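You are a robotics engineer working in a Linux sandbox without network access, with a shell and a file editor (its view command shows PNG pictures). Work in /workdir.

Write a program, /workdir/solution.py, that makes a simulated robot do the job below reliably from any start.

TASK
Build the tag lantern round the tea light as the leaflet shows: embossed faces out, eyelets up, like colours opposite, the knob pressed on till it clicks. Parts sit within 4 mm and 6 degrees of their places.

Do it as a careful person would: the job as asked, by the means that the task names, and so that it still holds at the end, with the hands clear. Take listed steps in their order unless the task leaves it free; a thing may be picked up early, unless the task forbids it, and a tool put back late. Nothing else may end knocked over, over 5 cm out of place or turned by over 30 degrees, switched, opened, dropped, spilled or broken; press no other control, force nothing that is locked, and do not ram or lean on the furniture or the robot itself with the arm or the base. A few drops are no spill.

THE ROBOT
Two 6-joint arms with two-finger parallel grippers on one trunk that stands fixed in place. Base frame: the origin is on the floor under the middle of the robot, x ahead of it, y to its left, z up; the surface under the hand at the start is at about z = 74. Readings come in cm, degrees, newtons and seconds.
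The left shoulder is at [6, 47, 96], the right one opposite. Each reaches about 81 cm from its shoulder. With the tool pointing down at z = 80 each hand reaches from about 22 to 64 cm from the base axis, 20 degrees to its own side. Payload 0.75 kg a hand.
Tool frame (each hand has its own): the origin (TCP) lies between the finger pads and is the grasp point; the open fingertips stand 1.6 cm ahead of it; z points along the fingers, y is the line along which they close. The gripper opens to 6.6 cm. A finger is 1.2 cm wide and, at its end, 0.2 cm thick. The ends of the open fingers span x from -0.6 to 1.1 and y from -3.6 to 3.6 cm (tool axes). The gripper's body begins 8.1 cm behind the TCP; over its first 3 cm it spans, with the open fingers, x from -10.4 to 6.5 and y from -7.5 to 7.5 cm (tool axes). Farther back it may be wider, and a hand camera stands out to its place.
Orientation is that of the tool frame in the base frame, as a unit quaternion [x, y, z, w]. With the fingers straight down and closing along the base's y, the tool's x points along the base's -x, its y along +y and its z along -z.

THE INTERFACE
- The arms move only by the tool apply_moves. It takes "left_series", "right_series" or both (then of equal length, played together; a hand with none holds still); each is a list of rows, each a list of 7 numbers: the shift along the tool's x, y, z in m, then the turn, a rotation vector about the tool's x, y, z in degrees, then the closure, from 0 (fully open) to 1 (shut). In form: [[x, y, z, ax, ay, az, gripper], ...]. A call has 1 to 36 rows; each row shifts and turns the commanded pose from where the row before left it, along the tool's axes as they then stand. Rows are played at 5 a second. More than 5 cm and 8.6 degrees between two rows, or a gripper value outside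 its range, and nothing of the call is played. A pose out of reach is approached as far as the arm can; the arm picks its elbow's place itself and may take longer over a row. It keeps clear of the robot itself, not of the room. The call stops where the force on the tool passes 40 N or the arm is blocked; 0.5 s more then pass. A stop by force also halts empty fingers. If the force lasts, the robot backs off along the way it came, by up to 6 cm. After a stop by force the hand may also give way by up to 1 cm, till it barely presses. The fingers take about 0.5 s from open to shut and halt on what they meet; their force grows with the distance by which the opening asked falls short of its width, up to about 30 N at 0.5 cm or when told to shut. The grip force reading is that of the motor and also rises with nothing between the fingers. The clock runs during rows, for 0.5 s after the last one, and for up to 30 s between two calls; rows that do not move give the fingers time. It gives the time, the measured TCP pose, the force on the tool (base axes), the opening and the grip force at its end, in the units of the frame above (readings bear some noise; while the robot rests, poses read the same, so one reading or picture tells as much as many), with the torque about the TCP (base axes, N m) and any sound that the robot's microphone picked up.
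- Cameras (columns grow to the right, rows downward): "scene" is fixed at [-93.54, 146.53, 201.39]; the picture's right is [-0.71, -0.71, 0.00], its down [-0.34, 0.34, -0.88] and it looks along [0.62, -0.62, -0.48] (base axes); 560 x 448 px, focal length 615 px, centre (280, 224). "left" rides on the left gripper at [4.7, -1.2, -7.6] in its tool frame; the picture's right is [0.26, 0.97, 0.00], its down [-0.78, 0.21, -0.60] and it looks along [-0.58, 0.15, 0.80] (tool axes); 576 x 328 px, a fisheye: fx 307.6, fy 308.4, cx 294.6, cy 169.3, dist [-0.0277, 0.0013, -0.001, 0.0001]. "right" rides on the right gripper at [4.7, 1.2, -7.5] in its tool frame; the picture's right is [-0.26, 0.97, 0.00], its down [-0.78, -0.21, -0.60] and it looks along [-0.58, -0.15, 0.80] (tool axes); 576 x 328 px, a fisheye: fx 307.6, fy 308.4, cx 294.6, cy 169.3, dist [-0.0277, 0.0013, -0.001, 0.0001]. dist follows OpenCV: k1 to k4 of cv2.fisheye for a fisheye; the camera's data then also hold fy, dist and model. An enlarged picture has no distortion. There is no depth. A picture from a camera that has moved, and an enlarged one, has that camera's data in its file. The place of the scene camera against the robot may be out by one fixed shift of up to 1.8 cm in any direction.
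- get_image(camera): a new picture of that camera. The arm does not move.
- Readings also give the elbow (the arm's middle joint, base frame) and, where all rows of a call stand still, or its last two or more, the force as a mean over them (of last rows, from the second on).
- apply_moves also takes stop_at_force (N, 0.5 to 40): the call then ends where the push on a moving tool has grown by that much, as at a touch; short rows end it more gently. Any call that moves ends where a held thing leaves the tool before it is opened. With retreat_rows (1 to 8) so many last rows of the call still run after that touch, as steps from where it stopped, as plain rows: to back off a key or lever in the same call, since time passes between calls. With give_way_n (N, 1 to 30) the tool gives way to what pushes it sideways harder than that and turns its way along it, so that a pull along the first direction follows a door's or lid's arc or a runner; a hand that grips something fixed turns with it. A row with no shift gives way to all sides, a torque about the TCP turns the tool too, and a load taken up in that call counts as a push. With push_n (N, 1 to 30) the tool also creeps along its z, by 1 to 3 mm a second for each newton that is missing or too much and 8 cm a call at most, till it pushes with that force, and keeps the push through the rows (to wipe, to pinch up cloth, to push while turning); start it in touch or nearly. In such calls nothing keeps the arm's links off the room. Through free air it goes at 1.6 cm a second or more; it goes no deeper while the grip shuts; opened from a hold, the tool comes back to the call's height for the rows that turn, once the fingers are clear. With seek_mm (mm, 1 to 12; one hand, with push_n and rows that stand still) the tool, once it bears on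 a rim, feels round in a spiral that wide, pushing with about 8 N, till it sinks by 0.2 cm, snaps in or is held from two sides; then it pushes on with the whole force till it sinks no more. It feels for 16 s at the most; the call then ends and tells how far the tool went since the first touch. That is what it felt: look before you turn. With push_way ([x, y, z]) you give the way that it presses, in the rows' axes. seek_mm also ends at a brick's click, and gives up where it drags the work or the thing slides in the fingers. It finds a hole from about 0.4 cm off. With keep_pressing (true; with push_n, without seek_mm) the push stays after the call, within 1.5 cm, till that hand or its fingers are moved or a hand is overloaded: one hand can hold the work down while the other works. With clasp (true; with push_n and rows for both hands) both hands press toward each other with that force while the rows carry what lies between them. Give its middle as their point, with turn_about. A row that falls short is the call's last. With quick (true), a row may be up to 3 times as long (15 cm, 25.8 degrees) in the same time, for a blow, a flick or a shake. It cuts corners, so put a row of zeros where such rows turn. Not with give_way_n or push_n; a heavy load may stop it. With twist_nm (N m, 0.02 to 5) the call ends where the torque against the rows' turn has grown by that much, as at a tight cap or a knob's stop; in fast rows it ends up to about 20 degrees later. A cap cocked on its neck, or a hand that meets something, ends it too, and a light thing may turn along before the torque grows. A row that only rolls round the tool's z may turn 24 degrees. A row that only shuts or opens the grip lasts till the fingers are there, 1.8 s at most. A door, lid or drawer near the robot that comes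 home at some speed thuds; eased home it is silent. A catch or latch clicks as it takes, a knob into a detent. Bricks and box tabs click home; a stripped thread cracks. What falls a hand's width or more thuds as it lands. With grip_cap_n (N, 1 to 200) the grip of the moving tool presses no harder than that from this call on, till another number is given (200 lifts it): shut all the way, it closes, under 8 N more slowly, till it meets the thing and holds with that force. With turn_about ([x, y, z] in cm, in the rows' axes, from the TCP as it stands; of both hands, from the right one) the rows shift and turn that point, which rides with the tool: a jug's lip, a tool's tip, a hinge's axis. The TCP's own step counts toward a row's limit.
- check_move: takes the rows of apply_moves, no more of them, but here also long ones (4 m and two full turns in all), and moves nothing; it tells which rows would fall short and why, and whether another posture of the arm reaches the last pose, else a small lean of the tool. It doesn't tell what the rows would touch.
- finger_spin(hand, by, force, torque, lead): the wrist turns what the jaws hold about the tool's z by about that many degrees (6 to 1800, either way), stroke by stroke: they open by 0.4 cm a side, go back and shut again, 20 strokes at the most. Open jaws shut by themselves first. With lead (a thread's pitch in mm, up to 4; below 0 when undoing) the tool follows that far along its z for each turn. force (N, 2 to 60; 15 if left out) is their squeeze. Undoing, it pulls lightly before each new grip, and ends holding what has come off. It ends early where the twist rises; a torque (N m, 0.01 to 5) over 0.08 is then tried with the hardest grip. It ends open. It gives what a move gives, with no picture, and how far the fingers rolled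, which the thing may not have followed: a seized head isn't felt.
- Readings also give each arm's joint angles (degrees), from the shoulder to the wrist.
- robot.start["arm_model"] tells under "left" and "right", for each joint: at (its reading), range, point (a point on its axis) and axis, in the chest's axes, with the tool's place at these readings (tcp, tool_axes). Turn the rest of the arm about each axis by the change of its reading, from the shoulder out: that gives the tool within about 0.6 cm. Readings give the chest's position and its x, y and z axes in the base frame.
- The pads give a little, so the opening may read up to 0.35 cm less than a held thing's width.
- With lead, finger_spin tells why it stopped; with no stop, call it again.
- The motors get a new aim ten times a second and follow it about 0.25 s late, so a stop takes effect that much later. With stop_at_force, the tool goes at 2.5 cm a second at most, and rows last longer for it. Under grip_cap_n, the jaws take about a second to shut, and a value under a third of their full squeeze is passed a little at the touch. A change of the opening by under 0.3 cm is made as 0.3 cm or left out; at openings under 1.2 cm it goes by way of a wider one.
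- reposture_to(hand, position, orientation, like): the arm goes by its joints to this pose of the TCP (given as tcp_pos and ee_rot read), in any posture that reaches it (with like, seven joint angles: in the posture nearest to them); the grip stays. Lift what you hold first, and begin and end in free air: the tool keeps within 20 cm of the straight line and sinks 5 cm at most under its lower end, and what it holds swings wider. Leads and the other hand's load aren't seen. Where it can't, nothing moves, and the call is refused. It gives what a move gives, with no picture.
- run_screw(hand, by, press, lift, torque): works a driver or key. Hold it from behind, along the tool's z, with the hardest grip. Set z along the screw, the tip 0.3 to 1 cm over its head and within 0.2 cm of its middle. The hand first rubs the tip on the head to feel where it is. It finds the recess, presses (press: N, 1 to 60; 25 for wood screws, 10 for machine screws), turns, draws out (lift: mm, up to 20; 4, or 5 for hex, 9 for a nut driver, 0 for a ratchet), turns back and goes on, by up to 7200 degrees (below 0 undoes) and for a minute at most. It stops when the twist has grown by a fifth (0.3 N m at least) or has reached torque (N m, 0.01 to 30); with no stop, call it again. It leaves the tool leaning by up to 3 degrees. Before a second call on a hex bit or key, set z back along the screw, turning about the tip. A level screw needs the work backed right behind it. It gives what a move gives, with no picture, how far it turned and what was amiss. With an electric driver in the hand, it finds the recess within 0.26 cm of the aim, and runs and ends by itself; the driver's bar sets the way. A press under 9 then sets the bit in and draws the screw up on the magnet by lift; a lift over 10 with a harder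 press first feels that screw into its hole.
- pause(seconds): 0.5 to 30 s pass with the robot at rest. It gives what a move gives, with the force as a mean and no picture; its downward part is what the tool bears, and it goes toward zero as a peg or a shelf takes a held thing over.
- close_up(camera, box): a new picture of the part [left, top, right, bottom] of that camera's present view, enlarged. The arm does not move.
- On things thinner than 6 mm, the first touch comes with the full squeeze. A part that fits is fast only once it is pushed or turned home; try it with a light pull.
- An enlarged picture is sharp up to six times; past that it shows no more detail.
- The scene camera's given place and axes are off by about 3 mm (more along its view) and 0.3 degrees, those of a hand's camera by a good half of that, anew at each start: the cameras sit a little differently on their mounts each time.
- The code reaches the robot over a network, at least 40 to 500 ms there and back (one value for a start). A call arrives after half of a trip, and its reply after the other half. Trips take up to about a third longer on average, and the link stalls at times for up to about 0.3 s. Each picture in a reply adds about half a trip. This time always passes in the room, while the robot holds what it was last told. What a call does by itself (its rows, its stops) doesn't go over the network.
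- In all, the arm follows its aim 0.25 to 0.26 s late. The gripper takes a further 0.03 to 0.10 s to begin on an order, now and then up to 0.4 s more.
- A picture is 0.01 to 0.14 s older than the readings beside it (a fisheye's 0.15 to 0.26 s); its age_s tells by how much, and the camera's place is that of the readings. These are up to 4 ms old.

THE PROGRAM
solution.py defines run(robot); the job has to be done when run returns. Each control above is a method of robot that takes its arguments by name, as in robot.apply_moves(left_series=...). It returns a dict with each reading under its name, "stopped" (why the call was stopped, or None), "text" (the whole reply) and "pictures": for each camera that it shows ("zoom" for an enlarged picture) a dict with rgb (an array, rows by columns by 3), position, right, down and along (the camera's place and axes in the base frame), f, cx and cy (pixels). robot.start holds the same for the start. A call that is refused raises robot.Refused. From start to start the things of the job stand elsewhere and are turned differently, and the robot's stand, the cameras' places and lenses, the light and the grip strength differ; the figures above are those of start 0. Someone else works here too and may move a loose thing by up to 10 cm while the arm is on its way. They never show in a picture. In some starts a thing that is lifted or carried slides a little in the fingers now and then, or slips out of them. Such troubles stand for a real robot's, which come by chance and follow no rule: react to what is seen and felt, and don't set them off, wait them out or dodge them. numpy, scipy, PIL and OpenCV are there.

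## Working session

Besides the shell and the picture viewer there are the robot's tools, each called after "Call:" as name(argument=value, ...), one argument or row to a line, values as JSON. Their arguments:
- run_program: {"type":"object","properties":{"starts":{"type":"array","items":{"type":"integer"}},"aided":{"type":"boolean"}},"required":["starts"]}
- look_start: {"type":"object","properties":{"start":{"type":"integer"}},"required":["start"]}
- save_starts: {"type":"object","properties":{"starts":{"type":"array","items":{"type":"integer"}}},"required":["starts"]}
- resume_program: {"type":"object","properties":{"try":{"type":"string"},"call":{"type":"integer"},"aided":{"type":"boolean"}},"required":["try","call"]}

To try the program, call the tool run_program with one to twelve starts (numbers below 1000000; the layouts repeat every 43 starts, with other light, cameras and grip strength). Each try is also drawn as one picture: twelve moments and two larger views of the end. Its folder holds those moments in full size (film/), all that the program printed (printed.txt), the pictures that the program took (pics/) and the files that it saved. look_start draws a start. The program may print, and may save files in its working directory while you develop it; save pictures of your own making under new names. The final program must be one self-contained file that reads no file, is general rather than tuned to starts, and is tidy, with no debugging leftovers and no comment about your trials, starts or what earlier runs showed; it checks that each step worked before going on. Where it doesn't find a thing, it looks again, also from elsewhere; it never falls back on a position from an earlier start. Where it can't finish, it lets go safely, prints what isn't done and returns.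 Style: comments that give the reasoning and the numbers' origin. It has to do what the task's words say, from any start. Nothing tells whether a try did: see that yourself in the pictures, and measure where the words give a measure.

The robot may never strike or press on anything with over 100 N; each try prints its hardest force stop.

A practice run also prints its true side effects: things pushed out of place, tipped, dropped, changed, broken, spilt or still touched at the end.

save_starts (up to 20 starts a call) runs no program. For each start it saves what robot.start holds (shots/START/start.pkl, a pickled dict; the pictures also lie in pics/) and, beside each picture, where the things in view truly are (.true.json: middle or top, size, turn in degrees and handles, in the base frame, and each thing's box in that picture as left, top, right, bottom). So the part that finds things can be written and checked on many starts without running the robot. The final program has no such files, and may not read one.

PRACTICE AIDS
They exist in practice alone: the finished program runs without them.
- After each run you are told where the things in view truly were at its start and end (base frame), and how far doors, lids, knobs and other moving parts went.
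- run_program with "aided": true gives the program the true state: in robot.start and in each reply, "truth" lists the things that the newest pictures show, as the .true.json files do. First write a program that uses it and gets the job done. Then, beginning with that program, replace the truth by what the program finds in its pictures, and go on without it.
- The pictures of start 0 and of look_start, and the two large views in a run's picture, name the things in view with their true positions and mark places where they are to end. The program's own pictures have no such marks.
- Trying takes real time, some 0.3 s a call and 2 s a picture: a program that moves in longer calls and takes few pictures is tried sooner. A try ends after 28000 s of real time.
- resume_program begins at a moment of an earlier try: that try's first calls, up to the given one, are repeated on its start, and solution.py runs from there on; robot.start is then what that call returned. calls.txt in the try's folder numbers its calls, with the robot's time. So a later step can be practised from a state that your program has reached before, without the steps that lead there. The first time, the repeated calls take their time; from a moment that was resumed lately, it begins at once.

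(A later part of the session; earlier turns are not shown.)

```bash
cd /workdir; cat src/p30_vision.py src/p40_arm.py
```

```text
# ======================================================================================
# Vision: poses are found by laying the shapes' edges on the edges in the pictures.
# ======================================================================================

class Body:
    """A frame with an uncertain pose against its parent (the base if there is none).

    `doubt` is the spread of that pose along and about its own axes."""

    def __init__(self, T, shape=None, parent=None, doubt=(0,) * 6, name=""):
        self.T, self.shape, self.parent, self.name = T, shape, parent, name
        self.doubt = np.array(doubt, float)

    @property
    def world(self):
        return self.T if self.parent is None else self.parent.world @ self.T

    @property
    def at(self):
        return self.world[:3, 3]

    @property
    def middle(self):
        return apply(self.world, (self.shape.low + self.shape.high) / 2)

    def attach(self, parent):
        """Changes the parent and leaves the body where it is."""
        self.T, self.parent = self.world if parent is None else inverse(parent.world) @ self.world, parent

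    def rides_on(self, other):
        return self is other or (self.parent is not None and self.parent.rides_on(other))


def put(bodies, poses):
    for body, T in zip(bodies, poses):
        body.T = T


class View:
    """A picture, the camera that took it, and the bodies that may stand in its way."""

    def __init__(self, picture, camera, blockers=(), gain=1.0):
        self.lens = {key: value for key, value in picture.items() if key != "rgb"}
        self.rgb = picture["rgb"].astype(np.float32) * np.float32(gain)
        self.soft = cv2.GaussianBlur(self.rgb, (0, 0), 0.9)
        self.camera, self.blockers = camera, list(blockers)
        self.size = np.array(self.rgb.shape[1::-1])

    def project(self, points):
        return project(self.lens, apply(inverse(self.camera.world), points))

    def rays(self, pixels):
        """Unit directions, in the base's axes, of what shows at these pixels."""
        lens = self.lens
        flat = (np.asarray(pixels, float) - [lens["cx"], lens["cy"]]) / [lens["f"], lens.get("fy", lens["f"])]
        depth = np.ones(flat.shape[:-1])
        if "dist" in lens:
            bent = np.maximum(np.linalg.norm(flat, axis=-1), 1e-9)
            angle = bent
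            for _ in range(4):
                angle = bent / fisheye_factor(lens, angle)
            depth = bent / np.tan(angle)
        return unit(np.concatenate([flat, depth[..., None]], -1)) @ self.camera.world[:3, :3].T

    def on_plane(self, pixels, z):
        rays, eye = self.rays(pixels), self.camera.at
        return eye + rays * ((z - eye[2]) / np.minimum(rays[..., 2:], -1e-6))

    def sees(self, points, bodies=(), border=3):
        eye = self.camera.world
        pixels = self.project(points)
        seen = ((pixels > border) & (pixels < self.size - border)).all(1) & ((points - eye[:3, 3]) @ eye[:3, 2] > 1)
        blockers = [(body.shape, body.world) for body in dict.fromkeys([*bodies, *self.blockers])]
        seen[seen] = in_sight(eye[:3, 3], points[seen], blockers)
        return seen

    def colours(self, pixels):
        grid = (np.asarray(pixels) - 0.5).astype(np.float32)
        flat = grid.reshape(len(grid), -1, 2)
        taken = cv2.remap(self.soft, flat[..., 0], flat[..., 1], cv2.INTER_LINEAR, borderMode=cv2.BORDER_REPLICATE)
        return taken.reshape(grid.shape[:-1] + (3,))


def in_sight(eye, points, blockers):
    """Which of the points the eye sees past the blockers, given as (shape, pose)."""
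    seen = np.ones(len(points), bool)
    for shape, T in blockers:
        back = inverse(T)
        seen[seen] = ~shape.hides(apply(back, eye), apply(back, points[seen]))
    return seen


def fisheye_factor(lens, angle):
    return 1 + sum(k * angle ** (2 * i + 2) for i, k in enumerate(lens["dist"]))


def project(lens, points):
    """Pixels of points that are given in the camera's axes."""
    if "dist" in lens:
        radius = np.maximum(np.linalg.norm(points[..., :2], axis=-1), 1e-9)
        angle = np.arctan2(radius, points[..., 2])
        scale = angle * fisheye_factor(lens, np.minimum(angle, 1.6)) / radius
    else:
        scale = 1 / np.maximum(points[..., 2], 1e-3)
    return points[..., :2] * scale[..., None] * [lens["f"], lens.get("fy", lens["f"])] + [lens["cx"], lens["cy"]]


class Edges:
    """The edge samples of one body that one view shows, and how they move with the free poses."""

    def __init__(self, view, body, others, free, most=260):
        T, eye = body.world, view.camera.at
        rows = body.shape.samples
        sight = unit(apply(inverse(T), eye) - rows[:, :3])
        facing = np.c_[(sight * rows[:, 6:9]).sum(1), (sight * rows[:, 9:12]).sum(1)]
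        smooth, inner, _, sided = rows[:, 12:].T > 0
        outline = facing.min(1) < 0
        keep = np.where(sided, facing[:, 0], facing.max(1)) > 0
        keep &= (outline | ~smooth) & (np.abs((sight * rows[:, 3:6]).sum(1)) < 0.995)
        keep[keep] = view.sees(apply(T, rows[keep, :3]), others)
        index = np.flatnonzero(keep)
        if len(index) > most:
            index = index[np.linspace(0, len(index) - 1, most).astype(int)]
        rows = rows[index]
        self.view, self.body, self.count = view, body, len(index)
        self.outer = ((outline | sided) & ~inner)[index]
        self.colour = rows[:, 14].astype(int)
        self.mirrors = (sided & (facing[:, 0] < 0.35))[index]  # a glossy face, seen at a grazing angle
        self.points = points = apply(T, rows[:, :3])
        self.pixels = view.project(points)
        slope = np.stack([view.project(points + 0.01 * axis) - self.pixels for axis in np.eye(3)], -1) / 0.01
        self.tangent = unit(np.einsum("nij,nj->ni", slope, rows[:, 3:6] @ T[:3, :3].T))
        normal = self.tangent[:, ::-1] * [1, -1]
        pull = np.einsum("ni,nij->nj", normal, slope)
        away = (rows[:, 6:9] * ~sided[index, None] + rows[:, 9:12]) @ T[:3, :3].T
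        outward = np.where((pull * away).sum(1) < 0, -1, 1)[:, None]
        self.normal, pull = normal * outward, pull * outward
        self.swell = np.linalg.norm(pull, axis=1) * self.outer  # pixels for each cm that the outline grows
        columns = []
        for node in free:
            W = node.world
            sign = int(body.rides_on(node)) - int(view.camera.rides_on(node))
            columns += [sign * pull @ W[:3, :3], sign * RAD * np.cross(points - W[:3, 3], pull) @ W[:3, :3]]
        self.jacobian = np.hstack(columns) if columns else np.zeros((self.count, 0))

    def scan(self, reach):
        """Edge strength (0 to 1) and colour gradient at each pixel step across the samples."""
        steps = np.arange(-reach - 3, reach + 4)
        across = self.pixels[:, None] + steps[None, :, None] * self.normal[:, None]
        # Averaging along the edge calms the camera's grain and the parts' textures.
        rgb = sum(self.view.colours(across + k * self.tangent[:, None]) for k in (-4, -2, 0, 2, 4)) / 5
        gradient = np.linalg.norm(rgb[:, 4:-2] - rgb[:, 2:-4], axis=-1)
        # A step counts in proportion to the brightness there, so dark parts get their due.
        contrast = gradient / (rgb[:, 3:-3].mean(-1) + 25)
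        strength = contrast ** 2 / (contrast ** 2 + 0.11 ** 2)
        own = np.choose(self.colour[:, None], [test(rgb) for test in self.body.shape.colours])
        own = np.maximum(own, 0.8 * self.mirrors[:, None])
        inside, outside = own[:, :-6], own[:, 6:]
        fits = np.where(self.outer[:, None], inside * (1 - 0.35 * outside), 0.3 + 0.7 * np.maximum(inside, outside))
        return strength * fits, gradient


class Fit:
    """Moves the free bodies, within their doubt, until the targets' edges lie on the pictures'."""

    def __init__(self, views, targets, free):
        self.views, self.targets, self.free = views, targets, free
        self.start = [node.T for node in free]
        self.spread = np.maximum(np.concatenate([node.doubt for node in free]), 1e-4)
        self.random = np.random.default_rng(0)

    def edges(self):
        found = [Edges(view, body, self.targets, self.free) for view in self.views for body in self.targets]
        return [edges for edges in found if edges.count]

    def offset(self):
        """How far the free bodies have gone from their starts, in units of their doubt."""
        gone = [inverse(start) @ node.T for start, node in zip(self.start, self.free)]
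        return np.concatenate([np.r_[T[:3, 3], turn_of(T)] for T in gone]) / self.spread

    def move(self, step):
        for node, six in zip(self.free, (step * self.spread).reshape(-1, 6)):
            node.T = node.T @ twist(six)

    def search(self, scale=1.0):
        """A random search that narrows round by round; edges are blurred to match its width."""
        groups = self.edges()
        if not groups:
            return self
        J = np.vstack([edges.jacobian for edges in groups]) * self.spread
        reach = int(np.clip(2.8 * scale * np.percentile(np.linalg.norm(J, axis=1), 85), 6, 110))
        strength = np.vstack([edges.scan(reach)[0] for edges in groups]).astype(np.float32)
        rows, gone = np.arange(len(J))[None] * strength.shape[1], self.offset()
        # The few samples that alone tell of some direction count more than the many that say the same.
        weight = np.sqrt((J @ np.linalg.inv(J.T @ J + 4 * np.eye(len(gone))) * J).sum(1) + 1e-9)
        weight = (weight / weight.sum()).astype(np.float32)
        tries = self.random.normal(size=(1500, len(gone))) * scale * 1.2
        tries[0] = 0
        blur = reach / 9
        while True:
            table = cv2.dilate(strength, np.ones((1, 2 * int(blur / 2) + 1), np.uint8))
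            table = cv2.GaussianBlur(table, (2 * int(2 * blur) + 1, 1), blur * 0.7)
            table -= 0.6 * cv2.blur(table, (2 * int(4 * blur) + 1, 1))  # busy texture is no edge
            table[:, [0, -1]] = 0
            moved = tries.astype(np.float32) @ J.T.astype(np.float32)
            taken = table.ravel()[rows + np.clip(moved + (reach + 0.5), 0, 2 * reach).astype(np.int32)]
            worth = taken @ weight - 0.0015 * ((tries + gone) ** 2).sum(1)
            best = tries[np.argsort(-worth)[:40]]
            if blur < 1.3:
                break
            # New tries scatter round the best ones by about the blur, in every direction that shows.
            scatter = np.linalg.inv(J.T @ J / len(J) / (0.6 * blur) ** 2 + np.eye(len(gone)) / (0.5 * scale) ** 2)
            noise = self.random.normal(size=(760, len(gone))) @ np.linalg.cholesky(scatter).T
            tries = np.vstack([best, best[(self.random.random(760) ** 2 * 40).astype(int)] + noise])
            blur *= 0.68
        self.move(best[0])
        return self

    def polish(self, reaches=(6, 4, 3)):
        """Robust least squares on the nearest strong edge of each sample."""
        self.sigma = self.spread.copy()
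        for reach in reaches:
            groups = self.edges()
            if not groups:
                break
            J = np.vstack([edges.jacobian for edges in groups]) * self.spread
            # Blur makes a part look some 0.2 mm larger or smaller; on a small one that would pass for distance.
            J = np.c_[J, np.vstack([0.02 * np.outer(edges.swell, [edges.body is body for body in self.targets])
                                    for edges in groups])]
            miss, weight = (np.concatenate(part) for part in zip(*(nearest_edge(edges, reach) for edges in groups)))
            step, gone = np.zeros(J.shape[1]), np.r_[self.offset(), np.zeros(len(self.targets))]
            for _ in range(5):
                # Neighbouring samples err alike, so each counts as if it were good to 2 pixels only.
                w = weight / (1 + ((miss - J @ step) / (0.25 * reach)) ** 2) / 2.0 ** 2
                information = J.T @ (J * w[:, None]) + np.eye(len(step))
                step = np.linalg.solve(information, J.T @ (w * miss) - gone)
            self.move(step[:len(self.spread)])
            self.sigma = np.sqrt(np.diag(np.linalg.inv(information)))[:len(self.spread)] * self.spread
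        return self

    def run(self):
        return self.search(1.0).search(0.3).polish()

    def support(self, body=None):
        """The share of the samples in sight that lie on an edge, and how many are in sight."""
        groups = [edges for edges in self.edges() if body in (None, edges.body)]
        if not groups:
            return 0.0, 0
        miss, weight = (np.concatenate(part) for part in zip(*(nearest_edge(edges, 3) for edges in groups)))
        return float(np.mean(ramp(weight, 0.1, 0.4) * (np.abs(miss) < 1.6))), len(miss)


def nearest_edge(edges, reach):
    """For each sample: how many pixels outward the best edge lies, and how strong it is."""
    strength, gradient = edges.scan(reach + 1)
    before, here, after = gradient[:, :-2], gradient[:, 1:-1], gradient[:, 2:]
    steps = np.arange(-reach, reach + 1)
    worth = strength[:, 1:-1] * ((here >= before) & (here > after)) * np.exp(-0.5 * (steps / reach) ** 2)
    row, best = np.arange(len(worth)), worth.argmax(1)
    a, b, c = before[row, best], here[row, best], after[row, best]
    return steps[best] + np.clip(0.5 * (a - c) / np.minimum(a - 2 * b + c, -1e-6), -0.5, 0.5), worth[row, best]


# ======================================================================================
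# The arms.
# ======================================================================================

class Kinematics:
    """The six real joints of robot.start["arm_model"] (its third one is a dummy)."""

    JOINTS = [0, 1, 3, 4, 5, 6]

    def __init__(self, model, chest):
        self.home = np.array(model["at"])[self.JOINTS]
        self.limits = np.array(model["range"])[self.JOINTS]
        self.points = apply(chest, np.array(model["point"])[self.JOINTS])
        self.axes = unit(np.array(model["axis"])[self.JOINTS]) @ chest[:3, :3].T
        self.tool = chest @ rigid(model["tcp"], model["tool_axes"])

    def chain(self, joints):
        """The tool's pose, and a point on each joint's axis with that axis."""
        R, shift = np.eye(3), np.zeros(3)
        points, axes = np.empty((6, 3)), np.empty((6, 3))
        for i, angle in enumerate(joints - self.home):
            points[i], axes[i] = R @ self.points[i] + shift, R @ self.axes[i]
            R = R @ turn(self.axes[i] * angle)
            shift = points[i] - R @ self.points[i]
        return pose(shift, R) @ self.tool, points, axes

    def forward(self, joints):
        return self.chain(joints)[0]

    def posture(self, T):
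        """Rough joint angles for a pose, elbow up and wrist bent down; None if out of reach.

        By the arm model both links are 30.3 cm long, the upper one is set off by 11.3
        degrees, and the TCP lies 20 cm beyond the wrist."""
        wrist = T[:3, 3] - 20 * T[:3, 2] - self.points[1]
        far = np.linalg.norm(wrist)
        if far > 60.5:
            return None
        bend, slope = np.arccos(far / 60.6) / RAD, np.arccos(wrist[2] / far) / RAD
        R = turn([0, -slope - bend, 0]) @ turn([0, 0, -bearing(wrist)]) @ T[:3, :3]
        mirror = np.sign(self.axes[0, 2])  # the left arm counts its rolling joints the other way
        return np.array([mirror * bearing(wrist), slope - bend - 11.3, 2 * bend + 11.3,
                         mirror * bearing(R[:, 2]), tilt_of(R), mirror * bearing([-R[2, 0], R[2, 1]])])

    def solve(self, T, joints):
        """Joint angles for a pose, by damped Newton steps from `joints`; None if out of reach."""
        for _ in range(30):
            now, points, axes = self.chain(joints)
            miss = np.r_[T[:3, 3] - now[:3, 3], cv2.Rodrigues(T[:3, :3] @ now[:3, :3].T)[0].ravel() / RAD]
            if np.abs(miss).max() < 2e-3:
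                return joints
            J = np.vstack([RAD * np.cross(axes, now[:3, 3] - points).T, axes.T])
            step = J.T @ np.linalg.solve(J @ J.T + 1e-5 * np.eye(6), miss)
            joints = joints + step * min(1.0, 25 / np.abs(step).max())
        return None


def is_easy(joints):
    """Inside the joints' ranges, clear of a straight elbow or wrist, where the arm stalls or swings
    round, and with the elbow at most 8 cm farther out than the shoulder: a wall stands beside the table."""
    outward = -30 * np.sin(joints[0] * RAD) * np.sin(joints[1] * RAD)
    return outward < 8 and ((joints > [-170, -100, 24, -125, 14, -168]) & (joints < [170, 67, 165, 125, 122, 168])).all()


# How far a hand may truly be from its readings: at first, and once the offsets are known.
RAW_DOUBT = (1.2, 1.2, 0.8, 3.5, 3.5, 3.0)
HAND_DOUBT = (0.25, 0.25, 0.25, 0.5, 0.5, 0.7)
SOFTNESS = np.array([1, 1, 1, 3, 3, 3])  # of the joints, against each other: the wrist has the smaller motors


class Link:
    """The robot, its latest readings, and whether it has heard something click home."""

    def __init__(self, robot):
        self.robot, self.readings, self.clicked = robot, robot.start, False

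    def call(self, control, **arguments):
        try:
            reply = getattr(self.robot, control)(**arguments)
        except self.robot.Refused as refusal:
            raise Trouble(f"{control} was refused: {refusal}") from refusal
        if "time_s" in reply:
            self.readings = reply
        self.clicked |= any(line.startswith("heard") and ("snap" in line or "click" in line)
                            for line in reply["text"].splitlines())
        return reply


class Arm:
    """One arm, with what has been learnt about its errors.

    Three poses are kept apart: the commanded one, the one that the motors read (which
    trails the command by the joints' friction) and the true one (the readings plus fixed
    joint offsets, plus what the latest picture showed beyond them)."""

    def __init__(self, link, side):
        start = link.robot.start
        self.link, self.side = link, side
        chest = rigid(start["chest position"], start["chest axes"])
        self.kinematics = Kinematics(start["arm_model"][side], chest)
        self.shoulder = self.kinematics.points[1]
        self.command = self.read_pose()
        self.closure = 0.0
        self.offsets = np.zeros(6)
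        self.seen_error = np.eye(4)
        self.doubt = RAW_DOUBT
        # Per joint, command minus reading = sag + direction * friction; both are learnt.
        self.lag = np.c_[np.zeros(6), [0.35, 0.65, 0.2, 0.2, 0.1, 0.2]]
        self.lag_doubt = np.array([np.diag([0.2, 0.12]) ** 2] * 6)
        picture = start["pictures"][side]
        self.lens = {key: value for key, value in picture.items() if key != "rgb"}
        self.gain = white_balance(picture["rgb"], np.ones(3))
        self.mount = inverse(self.command) @ rigid(picture["position"], [picture[axis] for axis in ("right", "down", "along")])
        # What is held rides on the pads; it can slide on them and pivot about the closing line.
        self.pads = Body(np.eye(4), doubt=(0.2, 0.12, 0.2, 0.8, 2.0, 1.0))
        self.held = None
        self.refresh()

    def refresh(self):
        """New bodies for the hand and its camera; earlier pictures keep theirs."""
        self.hand = Body(self.pose(), make_hand(round(self.reading("opening"), 1)), doubt=self.doubt, name=self.side)
        self.camera = Body(self.mount, parent=self.hand)
        self.pads.parent = self.hand

    def hold(self, part, grip):
        """The fingers have shut on a part; `grip` is the tool's pose in the part's frame."""
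        self.pads.T = np.eye(4)
        part.T, part.parent, self.held = inverse(grip), self.pads, part

    def release(self):
        """What was held is held no longer; returns it."""
        part, self.held = self.held, None
        if part:
            part.attach(None)
        return part

    def carrying(self, T):
        """The tool's pose that brings the held part to pose T."""
        return T @ inverse(self.pads.T @ self.held.T)

    def reading(self, name):
        return self.link.readings[f"{self.side}_{name}"]

    def read_pose(self):
        return pose(self.reading("tcp_pos"), Rotation.from_quat(self.reading("ee_rot")).as_matrix())

    def joints(self):
        """The motors' angles; the pose reading gives them more finely than their own readings."""
        rough = np.array(self.reading("joint angles"))[Kinematics.JOINTS]
        fine = self.kinematics.solve(self.read_pose(), rough)
        return rough if fine is None or np.abs(fine - rough).max() > 3 else fine

    def pose(self, joints=None):
        return self.seen_error @ self.kinematics.forward((self.joints() if joints is None else joints) + self.offsets)

    def posture(self, T):
        """Rough motor angles for a true pose, or None where the arm would move badly."""
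        joints = self.kinematics.posture(T)
        return joints - self.offsets if joints is not None and is_easy(joints - self.offsets) else None

    def bodies(self, joints=None, opening=None):
        """The hand, the forearm and what is held, as (shape, pose), here or at other joint angles."""
        T, points, axes = self.kinematics.chain((self.joints() if joints is None else joints) + self.offsets)
        T = self.seen_error @ T
        forearm = pose(points[2], np.c_[np.cross(axes[2], axes[3]), axes[2], axes[3]])
        hand = self.hand.shape if opening is None else make_hand(opening)
        return [(hand, T), (FOREARM, forearm)] + ([(self.held.shape, T @ self.pads.T @ self.held.T)] if self.held else [])

    def correct(self, T):
        """A picture has shown that the tool is truly at T."""
        error = T @ inverse(self.pose()) @ self.seen_error
        self.seen_error = rigid(error[:3, 3], error[:3, :3].T)  # else rounding would treble each time

    def solve(self, T, near=None):
        near = self.joints() if near is None else near
        joints = self.kinematics.solve(inverse(self.seen_error) @ T, near + self.offsets)
        return None if joints is None else joints - self.offsets

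    def reach(self, T, near=None):
        joints = self.solve(T, near)
        if joints is None:
            raise Trouble(f"the {self.side} arm can't reach {np.round(T[:3, 3])}")
        return joints

    def rows_through(self, path):
        """Rows that lead the command through these joint angles, one row for each."""
        rows = []
        for joints in path:
            T = self.kinematics.forward(joints)
            step = inverse(self.command) @ T
            parts = int(max(np.linalg.norm(step[:3, 3]) / 4.9, np.linalg.norm(turn_of(step)) / 8.5)) + 1
            spin = turn_of(step) / parts
            for k in range(parts):
                rows.append([*(turn(-k * spin) @ step[:3, 3] / parts / 100), *spin, self.closure])
            self.command = T
        return rows

    def play(self, rows, **options):
        for first in range(0, len(rows), 36):
            series = [[float(value) for value in row] for row in rows[first:first + 36]]
            reply = self.link.call("apply_moves", **{f"{self.side}_series": series}, **options)
            if reply["stopped"]:
                self.lose_command()
                break
        self.refresh()
        if self.held and "left the tool" in (reply["stopped"] or ""):
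            raise Slipped(self.release())
        return reply

    def lose_command(self):
        """After a stop or a felt move the command lies somewhere near the reading."""
        self.command = self.read_pose()
        self.lag[:, 0] = 0
        self.lag_doubt[:, 0, 0] += 0.5 ** 2

    def follow(self, path, free=True, **options):
        """Moves through joint angles, each joint's command leading by its friction.

        `free` says that nothing is touched, so the lag at the end tells of the joints alone."""
        first = self.joints()
        before, way, aims = first, np.zeros(6), []
        for joints in path:
            # Under 0.06 degrees (0.5 mm) a joint is better left resting in its dead band.
            step = joints - before
            way = np.where(np.abs(step) > 0.06, np.sign(step), way)
            before = np.where(np.abs(step) > 0.06, joints, before)
            aims.append(joints + self.lag[:, 0] + 0.9 * way * self.lag[:, 1])
        reply = self.play(self.rows_through(aims + aims[-1:]), **options)
        if free:
            miss = difference(self.pose(), self.pose(path[-1]))
            if reply["stopped"] or np.linalg.norm(miss[:3]) > 2.5 or np.linalg.norm(miss[3:]) > 6:
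                self.lose_command()
                raise Trouble(f"the {self.side} arm was held up on its way ({reply['stopped']})")
            self.learn_lag(aims[-1], way, first)
        return reply

    def learn_lag(self, aim, way, first):
        """One Kalman step for each joint that has moved the way it was led."""
        now = self.joints()
        travelled = np.abs(now - first).sum()
        for i, noise in enumerate((0.06, 0.08, 0.08, 0.4, 0.2, 0.4)):
            P = self.lag_doubt[i] + np.diag([1e-3, 1e-4]) * (0.2 + travelled / 5)
            if way[i]:
                h = np.array([1.0, way[i]])
                gain = P @ h / (h @ P @ h + noise ** 2)
                self.lag[i] += gain * (aim[i] - now[i] - h @ self.lag[i])
                self.lag[i, 1] = np.clip(self.lag[i, 1], 0, 1.2)
                P = P - np.outer(gain, h @ P)
            self.lag_doubt[i] = P

    def line(self, *poses, step=2.0, **options):
        """Moves the true tool along straight lines, `step` cm (or thrice as many degrees) a row."""
        path, joints, here = [], self.joints(), self.pose()
        for T in poses:
            way = difference(T, here)
            count = int(max(np.linalg.norm(way[:3]) / step, np.linalg.norm(way[3:]) / (3 * step))) + 1
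            for part in np.arange(1, count + 1) / count:
                joints = self.reach(between(here, T, part), joints)
                path.append(joints)
            here = T
        return self.follow(path, **options)

    def settle(self, T, within=0.04, tries=8, point=(0, 0, 0)):
        """Repeats a short move until that point of the tool is `within` so many cm of its aim."""
        for _ in range(tries):
            if np.abs(apply(self.pose(), point) - apply(T, point)).max() < within:
                break
            self.line(T)

    def dipped(self, joints, point, z):
        """These joint angles with the shoulder alone turned until a point of the tool is at height z."""
        for _ in range(3):
            T, points, axes = self.kinematics.chain(joints + self.offsets)
            at = apply(self.seen_error @ T, point)
            joints = joints + np.eye(6)[1] * (z - at[2]) / (RAD * np.cross(axes[1], at - points[1])[2])
        return joints

    def bear_down(self, joints, depth):
        """Commands the tool `depth` cm below where it is held up at these joint angles. Each joint is
        wound up in proportion to its lever, so the push is straight down though the arm is springy."""
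        T, points, axes = self.kinematics.chain(joints + self.offsets)
        levers = RAD * np.cross(axes, T[:3, 3] - points)[:, 2]
        wind = -levers * SOFTNESS
        aim = joints + self.lag[:, 0] + wind * depth / -(wind @ levers)
        return self.play(self.rows_through([aim, aim]))

    def grip(self, opening, **options):
        """Opens or shuts the fingers to that many cm, and tells what they then read."""
        self.closure = float(np.clip(1 - opening / 6.55, 0, 1))
        self.play([[0] * 6 + [self.closure]] * 2, **options)
        return self.reading("opening")


class Trouble(Exception):
    """A step can't be done."""


class Lost(Trouble):
    """A part isn't where it was thought to be."""

    def __init__(self, part, why="isn't where it should be"):
        super().__init__(f"the {part.name} {why}")
        self.part = part


class Slipped(Lost):
    def __init__(self, part):
        super().__init__(part, "has slipped out of the fingers")
```

```bash
cd /workdir; cat src/p50_cell.py src/p55_survey.py
```

```text
# ======================================================================================
# The cell: both arms among the things, free paths, and looking.
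# ======================================================================================

def strain(joints):
    """0 for an easy posture; about 1 for a stretched elbow or a straight or twisted wrist."""
    return (ramp(joints[2], 50, 24) ** 2 + ramp(joints[4], 35, 14) ** 2 + ramp(joints[4], 105, 122) ** 2
            + 0.5 * (joints[3] / 90) ** 2 + (joints[5] / 165) ** 4)


class Cell:
    def __init__(self, robot):
        self.link = Link(robot)
        self.left, self.right = Arm(self.link, "left"), Arm(self.link, "right")
        table, stand = ((15, 100), (-75, 75), (60, TABLE_Z)), ((-25, 20), (-65, 65), (60, 86))
        wall = (-25, 100), (-75, -62), (60, 140)
        self.furniture = [Body(np.eye(4), make_blocks(box)) for box in (table, stand, wall)]
        self.things = []

    def other(self, arm):
        return self.right if arm is self.left else self.left

    def obstacles(self, arm, ignore=()):
        """All that this arm must keep clear of, as (shape, pose)."""
        standing = [body for body in self.furniture + self.things if body not in ignore and not (
            body.rides_on(self.left.hand) or body.rides_on(self.right.hand))]
        return [(body.shape, body.world) for body in standing]

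    def room(self, mine, obstacles, enough=0.0):
        """The least gap between two sets of (shape, pose); it stops short once under `enough`."""
        least = 6.0
        for shape, T in mine:
            for other, U in obstacles:
                least = min(least, gap_between(shape, T, other, U))
                if least < enough:
                    return least
        return least

    def choose(self, arm, options, obstacles, margin=0.2):
        """The best of several plans, each (cost, [(tool pose, opening), ...], *whatever is to be returned).

        Strained postures and narrow gaps add to the cost."""
        postures, gaps, ranked = {}, {}, []
        for cost, stations, *rest in options:
            keys = [((np.round(T, 3) + 0.0).tobytes(), opening) for T, opening in stations]
            for key, (T, _) in zip(keys, stations):
                if key not in postures:
                    postures[key] = arm.posture(T)
                if postures[key] is None:
                    break
            else:
                ranked.append((cost + max(strain(postures[key]) for key in keys), keys, stations, rest))
        best, best_cost = None, np.inf
        for cost, keys, stations, rest in sorted(ranked, key=lambda plan: plan[0]):
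            if cost >= best_cost:
                break
            for key, (T, opening) in zip(keys, stations):
                if key not in gaps:
                    gaps[key] = self.room([(make_hand(opening), T), arm.bodies(postures[key])[1]], obstacles, margin)
                if gaps[key] < margin:
                    break
            else:
                cost += sum(0.6 * ramp(gaps[key], margin + 1.0, margin) ** 2 for key in keys)
                if cost < best_cost:
                    best, best_cost = rest, cost
        return best

    def travel(self, arm, T, margin=1.5):
        """Goes to a pose by the joints, over whatever stands between."""
        arm.seen_error = np.eye(4)
        first, last = arm.joints(), arm.posture(T)
        last = None if last is None else arm.solve(T, last)
        if last is None:
            raise Trouble(f"the {arm.side} arm can't reach {np.round(T[:3, 3])}")
        obstacles = self.obstacles(arm) + self.other(arm).bodies()
        ends = [(arm.pose(joints)[:3, 3], self.room(arm.bodies(joints), obstacles, -9) - 0.15) for joints in (first, last)]

        if ends[1][1] < -0.3:
            raise Trouble(f"there is no room for the {arm.side} hand at {np.round(T[:3, 3])}")

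        def is_free(a, b):
            path = pace([a, b])
            for joints in path[len(path) // 2:] + path[:len(path) // 2]:
                mine = arm.bodies(joints)
                if is_easy(a) and is_easy(b) and not is_easy(joints):
                    return False
                # Within 5 cm of either end the gap may be as narrow as it is there.
                need = min(margin, *(gap + 0.3 * max(0, np.linalg.norm(mine[0][1][:3, 3] - at) - 5) for at, gap in ends))
                if self.room(mine, obstacles, need) < need:
                    return False
            return True

        if is_free(first, last):
            return arm.follow(pace([first, last]))
        # Routes grow from both ends until two of them meet: first up, then back along the fingers, then anyhow.
        routes, random = ([[first]], [[last]]), np.random.default_rng(0)
        for attempt in range(240):
            own, others = routes[attempt % 2], routes[1 - attempt % 2]
            stage = attempt // 2
            route = own[-1] if stage < 6 else own[random.integers(len(own))]
            here = arm.pose(route[-1])
            step = -5 * here[:3, 2] if stage % 2 else 6 * UP
            if stage >= 6:
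                step, here = step + random.normal(size=3) * 5, here @ pose(R=turn(random.normal(size=3) * 12))
            via = arm.solve(shifted(here, step), route[-1])
            if via is not None and is_easy(via) and is_free(route[-1], via):
                own.append(route + [via])
                for far in others[::-1][:4]:
                    if is_free(via, far[-1]):
                        route = own[-1] + far[::-1]
                        return arm.follow(pace(route[::-1] if attempt % 2 else route))
        raise Trouble(f"the {arm.side} arm has no free way to {np.round(T[:3, 3])}")

    def picture(self, arm, points=None, pad=0.6):
        """An enlarged picture of these points and `pad` cm round them, or the camera's whole view."""
        blockers = [arm.hand, self.other(arm).hand] + self.things
        if points is None or not len(points):
            picture = self.link.call("get_image", camera=arm.side)["pictures"][arm.side]
            gain = white_balance(picture["rgb"], arm.gain)
            arm.gain = 0.7 * arm.gain + 0.3 * gain  # exposure changes with the view; enlarged pictures get the mean
            return View(picture, arm.camera, blockers, gain)
        local = apply(inverse(arm.camera.world), points)
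        pixels = project(arm.lens, local)
        pad *= arm.lens["f"] / np.linalg.norm(local, axis=1).min()
        low, high = np.maximum(pixels.min(0) - pad, 0), np.minimum(pixels.max(0) + pad, HAND_PICTURE)
        half = np.minimum(max(48, (high - low).max() / 2), HAND_PICTURE / 2)  # 96 pixels make a sixfold zoom
        middle = np.clip((low + high) / 2, half, HAND_PICTURE - half)
        box = [int(value) for value in (*(middle - half), *(middle + half))]
        return View(self.link.call("close_up", camera=arm.side, box=box)["pictures"]["zoom"], arm.camera, blockers, arm.gain)

    def viewpoint(self, arm, points, distance, slant, azimuth=None, extra=(), sight=None):
        """A free pose from which the camera sees the points, from about `distance` cm away,
        `slant` degrees off the vertical and, if given, looking toward one of the `azimuth` directions.

        `extra` lists further obstacles; `sight` what may hide the points, if not the obstacles."""
        middle = points.mean(0)
        obstacles = self.obstacles(arm) + self.other(arm).bodies() + list(extra)
        radial = bearing(middle - arm.shoulder)
        ranked = []
        for toward, lean, roll, up, far in itertools.product(
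                range(-75, 76, 15), (0, 15, 30, 45, 60), (0, -45, 45, -90, 90), (15, 3), (1, 1.2, 1.45, 1.75)):
            T = tool((0, 0, 0), radial + toward, lean, roll)
            way = T[:3, :3] @ arm.mount[:3, :3] @ [0, -np.sin(up * RAD), np.cos(up * RAD)]
            cost = ((np.arccos(-way[2]) / RAD - slant) / 15) ** 2 + 3 * (far - 1) + abs(roll) / 300 + 0.2 * (up < 10)
            if azimuth is not None:
                cost += (np.abs(wrap(bearing(way) - np.array(azimuth))).min() / 20) ** 2
            if cost < 6:
                eye = middle - way * distance * far
                T[:3, 3] = eye - T[:3, :3] @ arm.mount[:3, 3]
                joints = arm.posture(T)
                if joints is not None:
                    ranked.append((cost + strain(joints), joints, T, eye))
        best, best_cost = None, np.inf
        for cost, joints, T, eye in sorted(ranked, key=lambda option: option[0]):
            if cost >= best_cost:
                break
            mine = arm.bodies(joints)
            cost += 8 * (1 - in_sight(eye, points, (obstacles if sight is None else sight) + mine).mean())
            if cost < best_cost and self.room(mine, obstacles, 2.5) >= 2.5:
                best, best_cost = T, cost
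        if best is None:
            raise Trouble(f"the {arm.side} hand finds no place to look from")
        return best


def pace(route):
    """Joint angles along a route, one set for a row; each leg starts and ends gently."""
    path = []
    for a, b in zip(route, route[1:]):
        # About 3 cm or 7 degrees of the tool's motion make the longest step.
        length = np.abs((b - a) / [3, 3, 4, 7, 7, 7]).max()
        count = int(1.4 * length) + 2 if length > 0 else 0
        path += [a + (b - a) * (1 - np.cos(np.pi * k / count)) / 2 for k in range(1, count + 1)]
    return path or [route[-1]]


HAND_PICTURE = np.array([576, 328])


# ======================================================================================
# The survey: the arms' offsets, and where the parts lie.
# ======================================================================================

GRID_STEP = 0.5
GRID = np.stack(np.meshgrid(np.arange(24, 68, GRID_STEP), np.arange(-62, 54, GRID_STEP), indexing="ij"), -1)


def patches(views, test, width, heights, known=()):
    """A map of the table: how much each place looks like a patch of that colour and width."""
    total, count = np.zeros((2, GRID[..., 0].size))
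    for view, z in itertools.product(views, heights):
        points = np.c_[GRID.reshape(-1, 2), np.full(len(total), z)]
        seen = view.sees(points, known)
        if seen.any():
            total[seen] += test(view.colours(view.project(points[seen])))
            count[seen] += 1
    share = (total / (count + 0.3 * len(heights))).reshape(GRID.shape[:2])
    inner, outer = (cv2.blur(share, (2 * int(size / GRID_STEP / 2) + 1,) * 2) for size in (0.8 * width, width + 5))
    return inner - outer


def peaks(score, count, least=0.1):
    """The best places on a map, 4 cm or more apart."""
    score, found = score.copy(), []
    while len(found) < count and score.max() > least:
        found.append(GRID[np.unravel_index(score.argmax(), score.shape)])
        score[np.linalg.norm(GRID - found[-1], axis=-1) < 4] = 0
    return found


def board_pose(score, places):
    """The pose of a board that puts all its places on high spots of a map."""
    best = -np.inf, None
    for yaw in range(-30, 31, 2):
        steps = np.round(np.array(places) @ turn([0, 0, yaw])[:2, :2].T / GRID_STEP).astype(int)
        total = sum(np.roll(np.sqrt(score.clip(0)), -step, (0, 1)) for step in steps)
        if total.max() > best[0]:
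            best = total.max(), upright([*GRID[np.unravel_index(total.argmax(), total.shape)], BOARD_Z], yaw)
    return best[1]


def axis_turns(tilts, apart):
    """Turns that tilt the z axis by these angles, in directions about `apart` degrees from each other."""
    return [turn(tilt * heading(way)) for tilt in tilts
            for way in np.linspace(0, 360, max(1, round(360 * np.sin(tilt * RAD) / apart)), endpoint=False)]


# How a loose part shows from afar (colour, width, height), and how it may lie: the height of its
# origin over the ground and the doubt of that, the turns to try and the doubt of the tilt round each.
Look = collections.namedtuple("Look", "test width height origin depth turns tilt")
QUARTER = [turn([0, 0, yaw]) for yaw in range(0, 90, 15)]
LOOKS = {FOOT: Look(is_dark_wood, 10, 76.0, FOOT_HEIGHT, 1.2, QUARTER, 3),
         FRAME: Look(is_dark_wood, 9, 76.3, 0.7, 0.6, QUARTER, 6),
         ROOF: Look(is_red_copper, 8, 76.5, 1.3, 0.6, QUARTER, 7),
         TEA_LIGHT: Look(is_cream, 3.8, 76.0, 0.2, 0.4, axis_turns((0, 20), 20), 7),
         KNOB: Look(is_jet, 2, 75.6, 1.05, 0.25, axis_turns(range(0, 181, 30), 30), 10)}
ENOUGH_SUPPORT = 0.55


class Survey(Cell):
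    def __init__(self, robot):
        super().__init__(robot)
        self.foot, self.tea_light = Body(np.eye(4), FOOT, name="foot"), Body(np.eye(4), TEA_LIGHT, name="tea light")
        self.frame, self.roof = Body(np.eye(4), FRAME, name="frame"), Body(np.eye(4), ROOF, name="roof")
        self.knob = Body(np.eye(4), KNOB, name="knob")
        self.posts, self.tags = [], []

    def survey(self):
        # Until the parts are known, the hands keep above all that may stand on the table.
        unknown = Body(np.eye(4), make_blocks(((25, 70), (-55, 45), (70, 90)), ((63, 90), (-30, 30), (70, 102))))
        self.furniture.append(unknown)
        self.find_mount(self.left)
        self.find_mount(self.right)
        self.calibrate()
        left, right = self.overlook(self.left), self.overlook(self.right)
        self.posts = self.find_board(self.left, left, POST_BOARD, POST_PLACES, {POST: is_jet})
        self.tags = self.find_board(self.right, right, TAG_BOARD, TAG_PLACES, {PINK_TAG: is_pink, TEAL_TAG: is_teal})
        # The leaflet's nearest end stands 15 cm or more behind the tag board's middle, and it leans
        # back by 29 degrees. The table begins 20 cm before that middle.
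        x = self.tags[0].parent.at[0]
        leaflet = np.vstack([box_corners((x + front, x + 45), (-60, 30), (z,)) for front, z in ((15, 74), (29.5, 101))])
        self.furniture.append(Body(np.eye(4), Shape().solid(leaflet, edges=False)))
        self.furniture.remove(unknown)
        self.table_front = x - 19
        self.find(self.left, self.frame, left)
        self.find(self.left, self.tea_light, left)
        self.find(self.right, self.roof, right)

    def park(self, arm):
        side = np.sign(arm.shoulder[1])
        self.travel(arm, tool([32, 40 * side, 105], -20 * side))

    def find_mount(self, arm):
        """A hand's camera may sit 6 mm off its given place, which is more than some grips are deep.
        Its own fingertips show by how much; if their background is poor, it looks again elsewhere."""
        fingers = Body(np.eye(4), make_fingertips(arm.reading("opening")))
        for _ in range(2):
            view = self.picture(arm)
            view.blockers, view.camera = [], Body(arm.mount, doubt=(0.15, 0.15, 0.3, 0.17, 0.17, 0.17))
            if Fit([view], [fingers], [view.camera]).run().support()[0] > 0.7:
                arm.mount = view.camera.T
                return arm.refresh()
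            self.park(arm)

    def calibrate(self):
        """Each joint truly stands some degrees off its reading. Both hands look at the foot from
        three sides; the offsets are those under which it is one foot, lying flat on the table."""
        for _ in range(3):
            sightings = []
            for arm in (self.left, self.right):
                arm.offsets, arm.doubt = np.zeros(6), RAW_DOUBT
            for arm in (self.left, self.right):
                self.park(self.other(arm))
                for slant, swing in ((35, 0), (50, 25), (40, -25)):
                    self.sight_foot(arm, slant, swing, bool(sightings))
                    sightings.append((arm, arm.joints(), inverse(self.foot.T) @ arm.hand.world))
                    misfit = self.solve_offsets(sightings)
            # If the foot was moved meanwhile, the sightings don't agree.
            if misfit < 4:
                self.left.doubt = self.right.doubt = HAND_DOUBT
                self.things.append(self.foot)
                return
        raise Trouble("the arms' offsets could not be measured")

    def sight_foot(self, arm, slant, swing, known):
        """Lays the foot on a picture, with the hand taken to be where it is believed."""
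        spots = [self.foot.at] * known + [np.array([x, y, 76.0]) for x, y in ((46, -3), (42, 8), (42, -14), (55, -3))]
        for spot in spots:
            points = spot + square_stack((6, 0))
            self.travel(arm, self.viewpoint(arm, points, 30, slant, [bearing(spot - arm.shoulder) + swing], sight=[]), 3)
            look = LOOKS[FOOT]
            score = patches([self.overview(arm)], look.test, look.width, [look.height])
            for place in peaks(score * (np.abs(GRID[..., 1]) < 22), 2):
                if self.examine(arm, self.foot, place)[0] > ENOUGH_SUPPORT:
                    return
        raise Lost(self.foot)

    def solve_offsets(self, sightings):
        """Fits the offsets and the foot's place; returns the largest misfit, in units of the usual one."""
        def foot_at(x):
            return upright([x[12], x[13], TABLE_Z + FOOT_HEIGHT], x[14])

        def misfits(x):
            found = []
            for arm, joints, from_foot in sightings:
                hand = arm.kinematics.forward(joints + (x[:6] if arm is self.left else x[6:12]))
                quarter = 90 * np.round((yaw_of(hand @ inverse(from_foot)) - x[14]) / 90)
                found.append(difference(hand, foot_at(x) @ upright((0, 0, 0), quarter) @ from_foot))
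            return np.r_[(np.array(found) / [0.2, 0.2, 0.3, 0.3, 0.3, 0.3]).ravel(), x[:12] / 4]

        fit = least_squares(misfits, np.r_[self.left.offsets, self.right.offsets, self.foot.at[:2], yaw_of(self.foot.T)])
        self.left.offsets, self.right.offsets, self.foot.T = fit.x[:6], fit.x[6:12], foot_at(fit.x)
        return np.abs(fit.fun).max()

    def overview(self, arm):
        """The camera's whole view; the hands count as a little larger than they are, lest they pass for parts."""
        view = self.picture(arm)
        own = Body(arm.hand.T, make_hand(round(arm.reading("opening"), 1), 0.3))
        view.blockers = [own] + [Body(T, shape) for shape, T in self.other(arm).bodies()]
        return view

    def overlook(self, arm, again=0):
        """Three views of the arm's half of the table; each time `again`, from other places."""
        side, views = np.sign(arm.shoulder[1]), []
        self.park(self.other(arm))
        for y, swing in ((13, 0), (27, 0), (41, -15)) if again % 2 == 0 else ((8, -25), (22, 20), (46, -30)):
            x = 34 + 6 * again
            self.travel(arm, tool((x, y * side, 101), swing * side, -12 + 8 * again * (abs(y) < 15)), 3)
            views.append(self.overview(arm))
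        return views

    def find_board(self, arm, views, shape, places, kinds):
        """Finds a board by the four parts that stand on it, and returns those."""
        for again in range(1, 4):
            maps = {kind: patches(views, test, 2, (78, 80.5, 83)) for kind, test in kinds.items()}
            board = Body(board_pose(sum(maps.values()), places), shape, doubt=(0.7, 0.7, 0.02, 0.05, 0.05, 3), name="board")
            parts = []
            for x, y in places:
                near = np.linalg.norm(GRID - apply(board.T, [x, y, 0])[:2], axis=-1) < 1.5
                kind = max(maps, key=lambda kind: maps[kind][near].sum())
                parts.append(Body(upright((x, y, 0), 180), kind, board, name="post" if kind is POST else "tag"))
            self.things += [board] + parts
            points = np.vstack([apply(part.world, part.shape.corners) for part in parts])
            self.park(self.other(arm))
            self.travel(arm, self.viewpoint(arm, points, 34, 45, [yaw_of(board.T)], sight=[]), 3)
            fit = Fit([self.picture(arm, points, 2)], parts, [board]).search().run()
            if min(fit.support(part)[0] for part in parts) > 0.25:
                return parts
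            del self.things[-5:]
            views = self.overlook(arm, again % 3)
        raise Trouble(f"the {parts[0].name}s are nowhere to be seen")

    def ground(self, place):
        """The height of the table or board at a place."""
        boards = [body for body in self.things if body.name == "board"]
        on_board = any(np.abs(apply(inverse(board.T), [*place[:2], 0])[:2]).max() < 13 for board in boards)
        return BOARD_Z if on_board else TABLE_Z

    def examine(self, arm, part, place):
        """Lays a part, turned every way it may lie, on an enlarged picture of a place."""
        look = LOOKS[part.shape]
        half = 0.6 * look.width
        view = self.picture(arm, np.r_[place, look.height] + square_stack((half, -1), (half, 2)), 1.5)
        part.parent = None
        return self.try_turns([view], part, [*place, self.ground(place) + look.origin]), view

    def try_turns(self, views, part, at):
        look, tries = LOOKS[part.shape], []
        part.doubt = np.array([0.7, 0.7, look.depth, look.tilt, look.tilt, 6])
        for R in look.turns:
            part.T = pose(at, R)
            share, count = Fit(views, [part], [part]).search().search(0.4).polish((5, 3)).support()
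            tries.append((share * ramp(count, 10, 40), part.T))
        share, part.T = max(tries, key=lambda tried: tried[0])
        return share

    def find(self, arm, part, views=None):
        """Finds a loose part: first its colour from afar, then its edges from two sides."""
        if part.name in ("post", "tag") and self.look_again(arm, part):
            return self.things.append(part)
        if part.shape not in LOOKS:
            raise Trouble(f"the {part.name} no longer stands, and can't be picked up lying flat")
        look, other = LOOKS[part.shape], self.other(arm)
        for arm, again in ((arm, 0), (arm, 1), (other, 0), (arm, 2), (other, 1)):
            score = patches(views or self.overlook(arm, again), look.test, look.width, [look.height], self.things)
            views = None
            score[np.linalg.norm(GRID - self.foot.at[:2], axis=-1) < 6] = 0
            for place in peaks(score, 3):
                with contextlib.suppress(Trouble):  # a place may be out of this arm's sight
                    if self.inspect(arm, part, place):
                        return self.things.append(part)
        raise Trouble(f"the {part.name} is nowhere to be seen")

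    def forget(self, part):
        self.things = [body for body in self.things if body is not part]
        part.attach(None)

    def look_again(self, arm, part):
        """Whether a part shows, from some two sides, about where it was thought to stand."""
        points, believed = outline(part), part.T
        sight = [(body.shape, body.world) for body in self.things]
        self.park(self.other(arm))
        for swings in ((40, -40), (10, -65), (65, -10)):
            views = []
            for azimuth in bearing(part.at - arm.shoulder) + np.array(swings):
                self.travel(arm, self.viewpoint(arm, points, 28, 50, [azimuth], [(part.shape, part.world)], sight))
                views.append(self.picture(arm, points, 1.5))
            part.doubt = np.array([0.7, 0.7, 0.7, 3, 3, 4])
            Fit(views, [part], [part]).run()
            fit = Fit(views, [part], [part] + [view.camera.parent for view in views]).search(0.3).polish()
            if fit.support()[0] > 0.8 * ENOUGH_SUPPORT:
                return True
            part.T = believed
        return False

    def inspect(self, arm, part, place):
        look = LOOKS[part.shape]
        points = np.r_[place, look.height] + square_stack((0.4 * look.width, 0))
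        radial = bearing(points[0] - arm.shoulder)
        sight = [(body.shape, body.world) for body in self.things if body is not part]
        self.park(self.other(arm))
        # The part may reach 7 cm above the table, and so may others that are yet to be found.
        low = [(make_blocks(((20, 70), (-62, 50), (70, 81))), np.eye(4))]
        distance = 15 + look.width
        self.travel(arm, self.viewpoint(arm, points, distance, 35, [radial + 25], low, sight), 3)
        share, first = self.examine(arm, part, place)
        if share < 0.8 * ENOUGH_SUPPORT:
            return False
        self.travel(arm, self.viewpoint(arm, points, distance, 55, [radial - 25], low, sight), 3)
        second = self.picture(arm, apply(part.world, part.shape.corners), 1.5)
        Fit([second], [part], [arm.hand]).search(1.5).search(0.4)
        self.try_turns([first, second], part, part.at)
        fit = Fit([first, second], [part], [part, first.camera.parent, arm.hand]).search(0.3).polish()
        return fit.support()[0] > ENOUGH_SUPPORT
```

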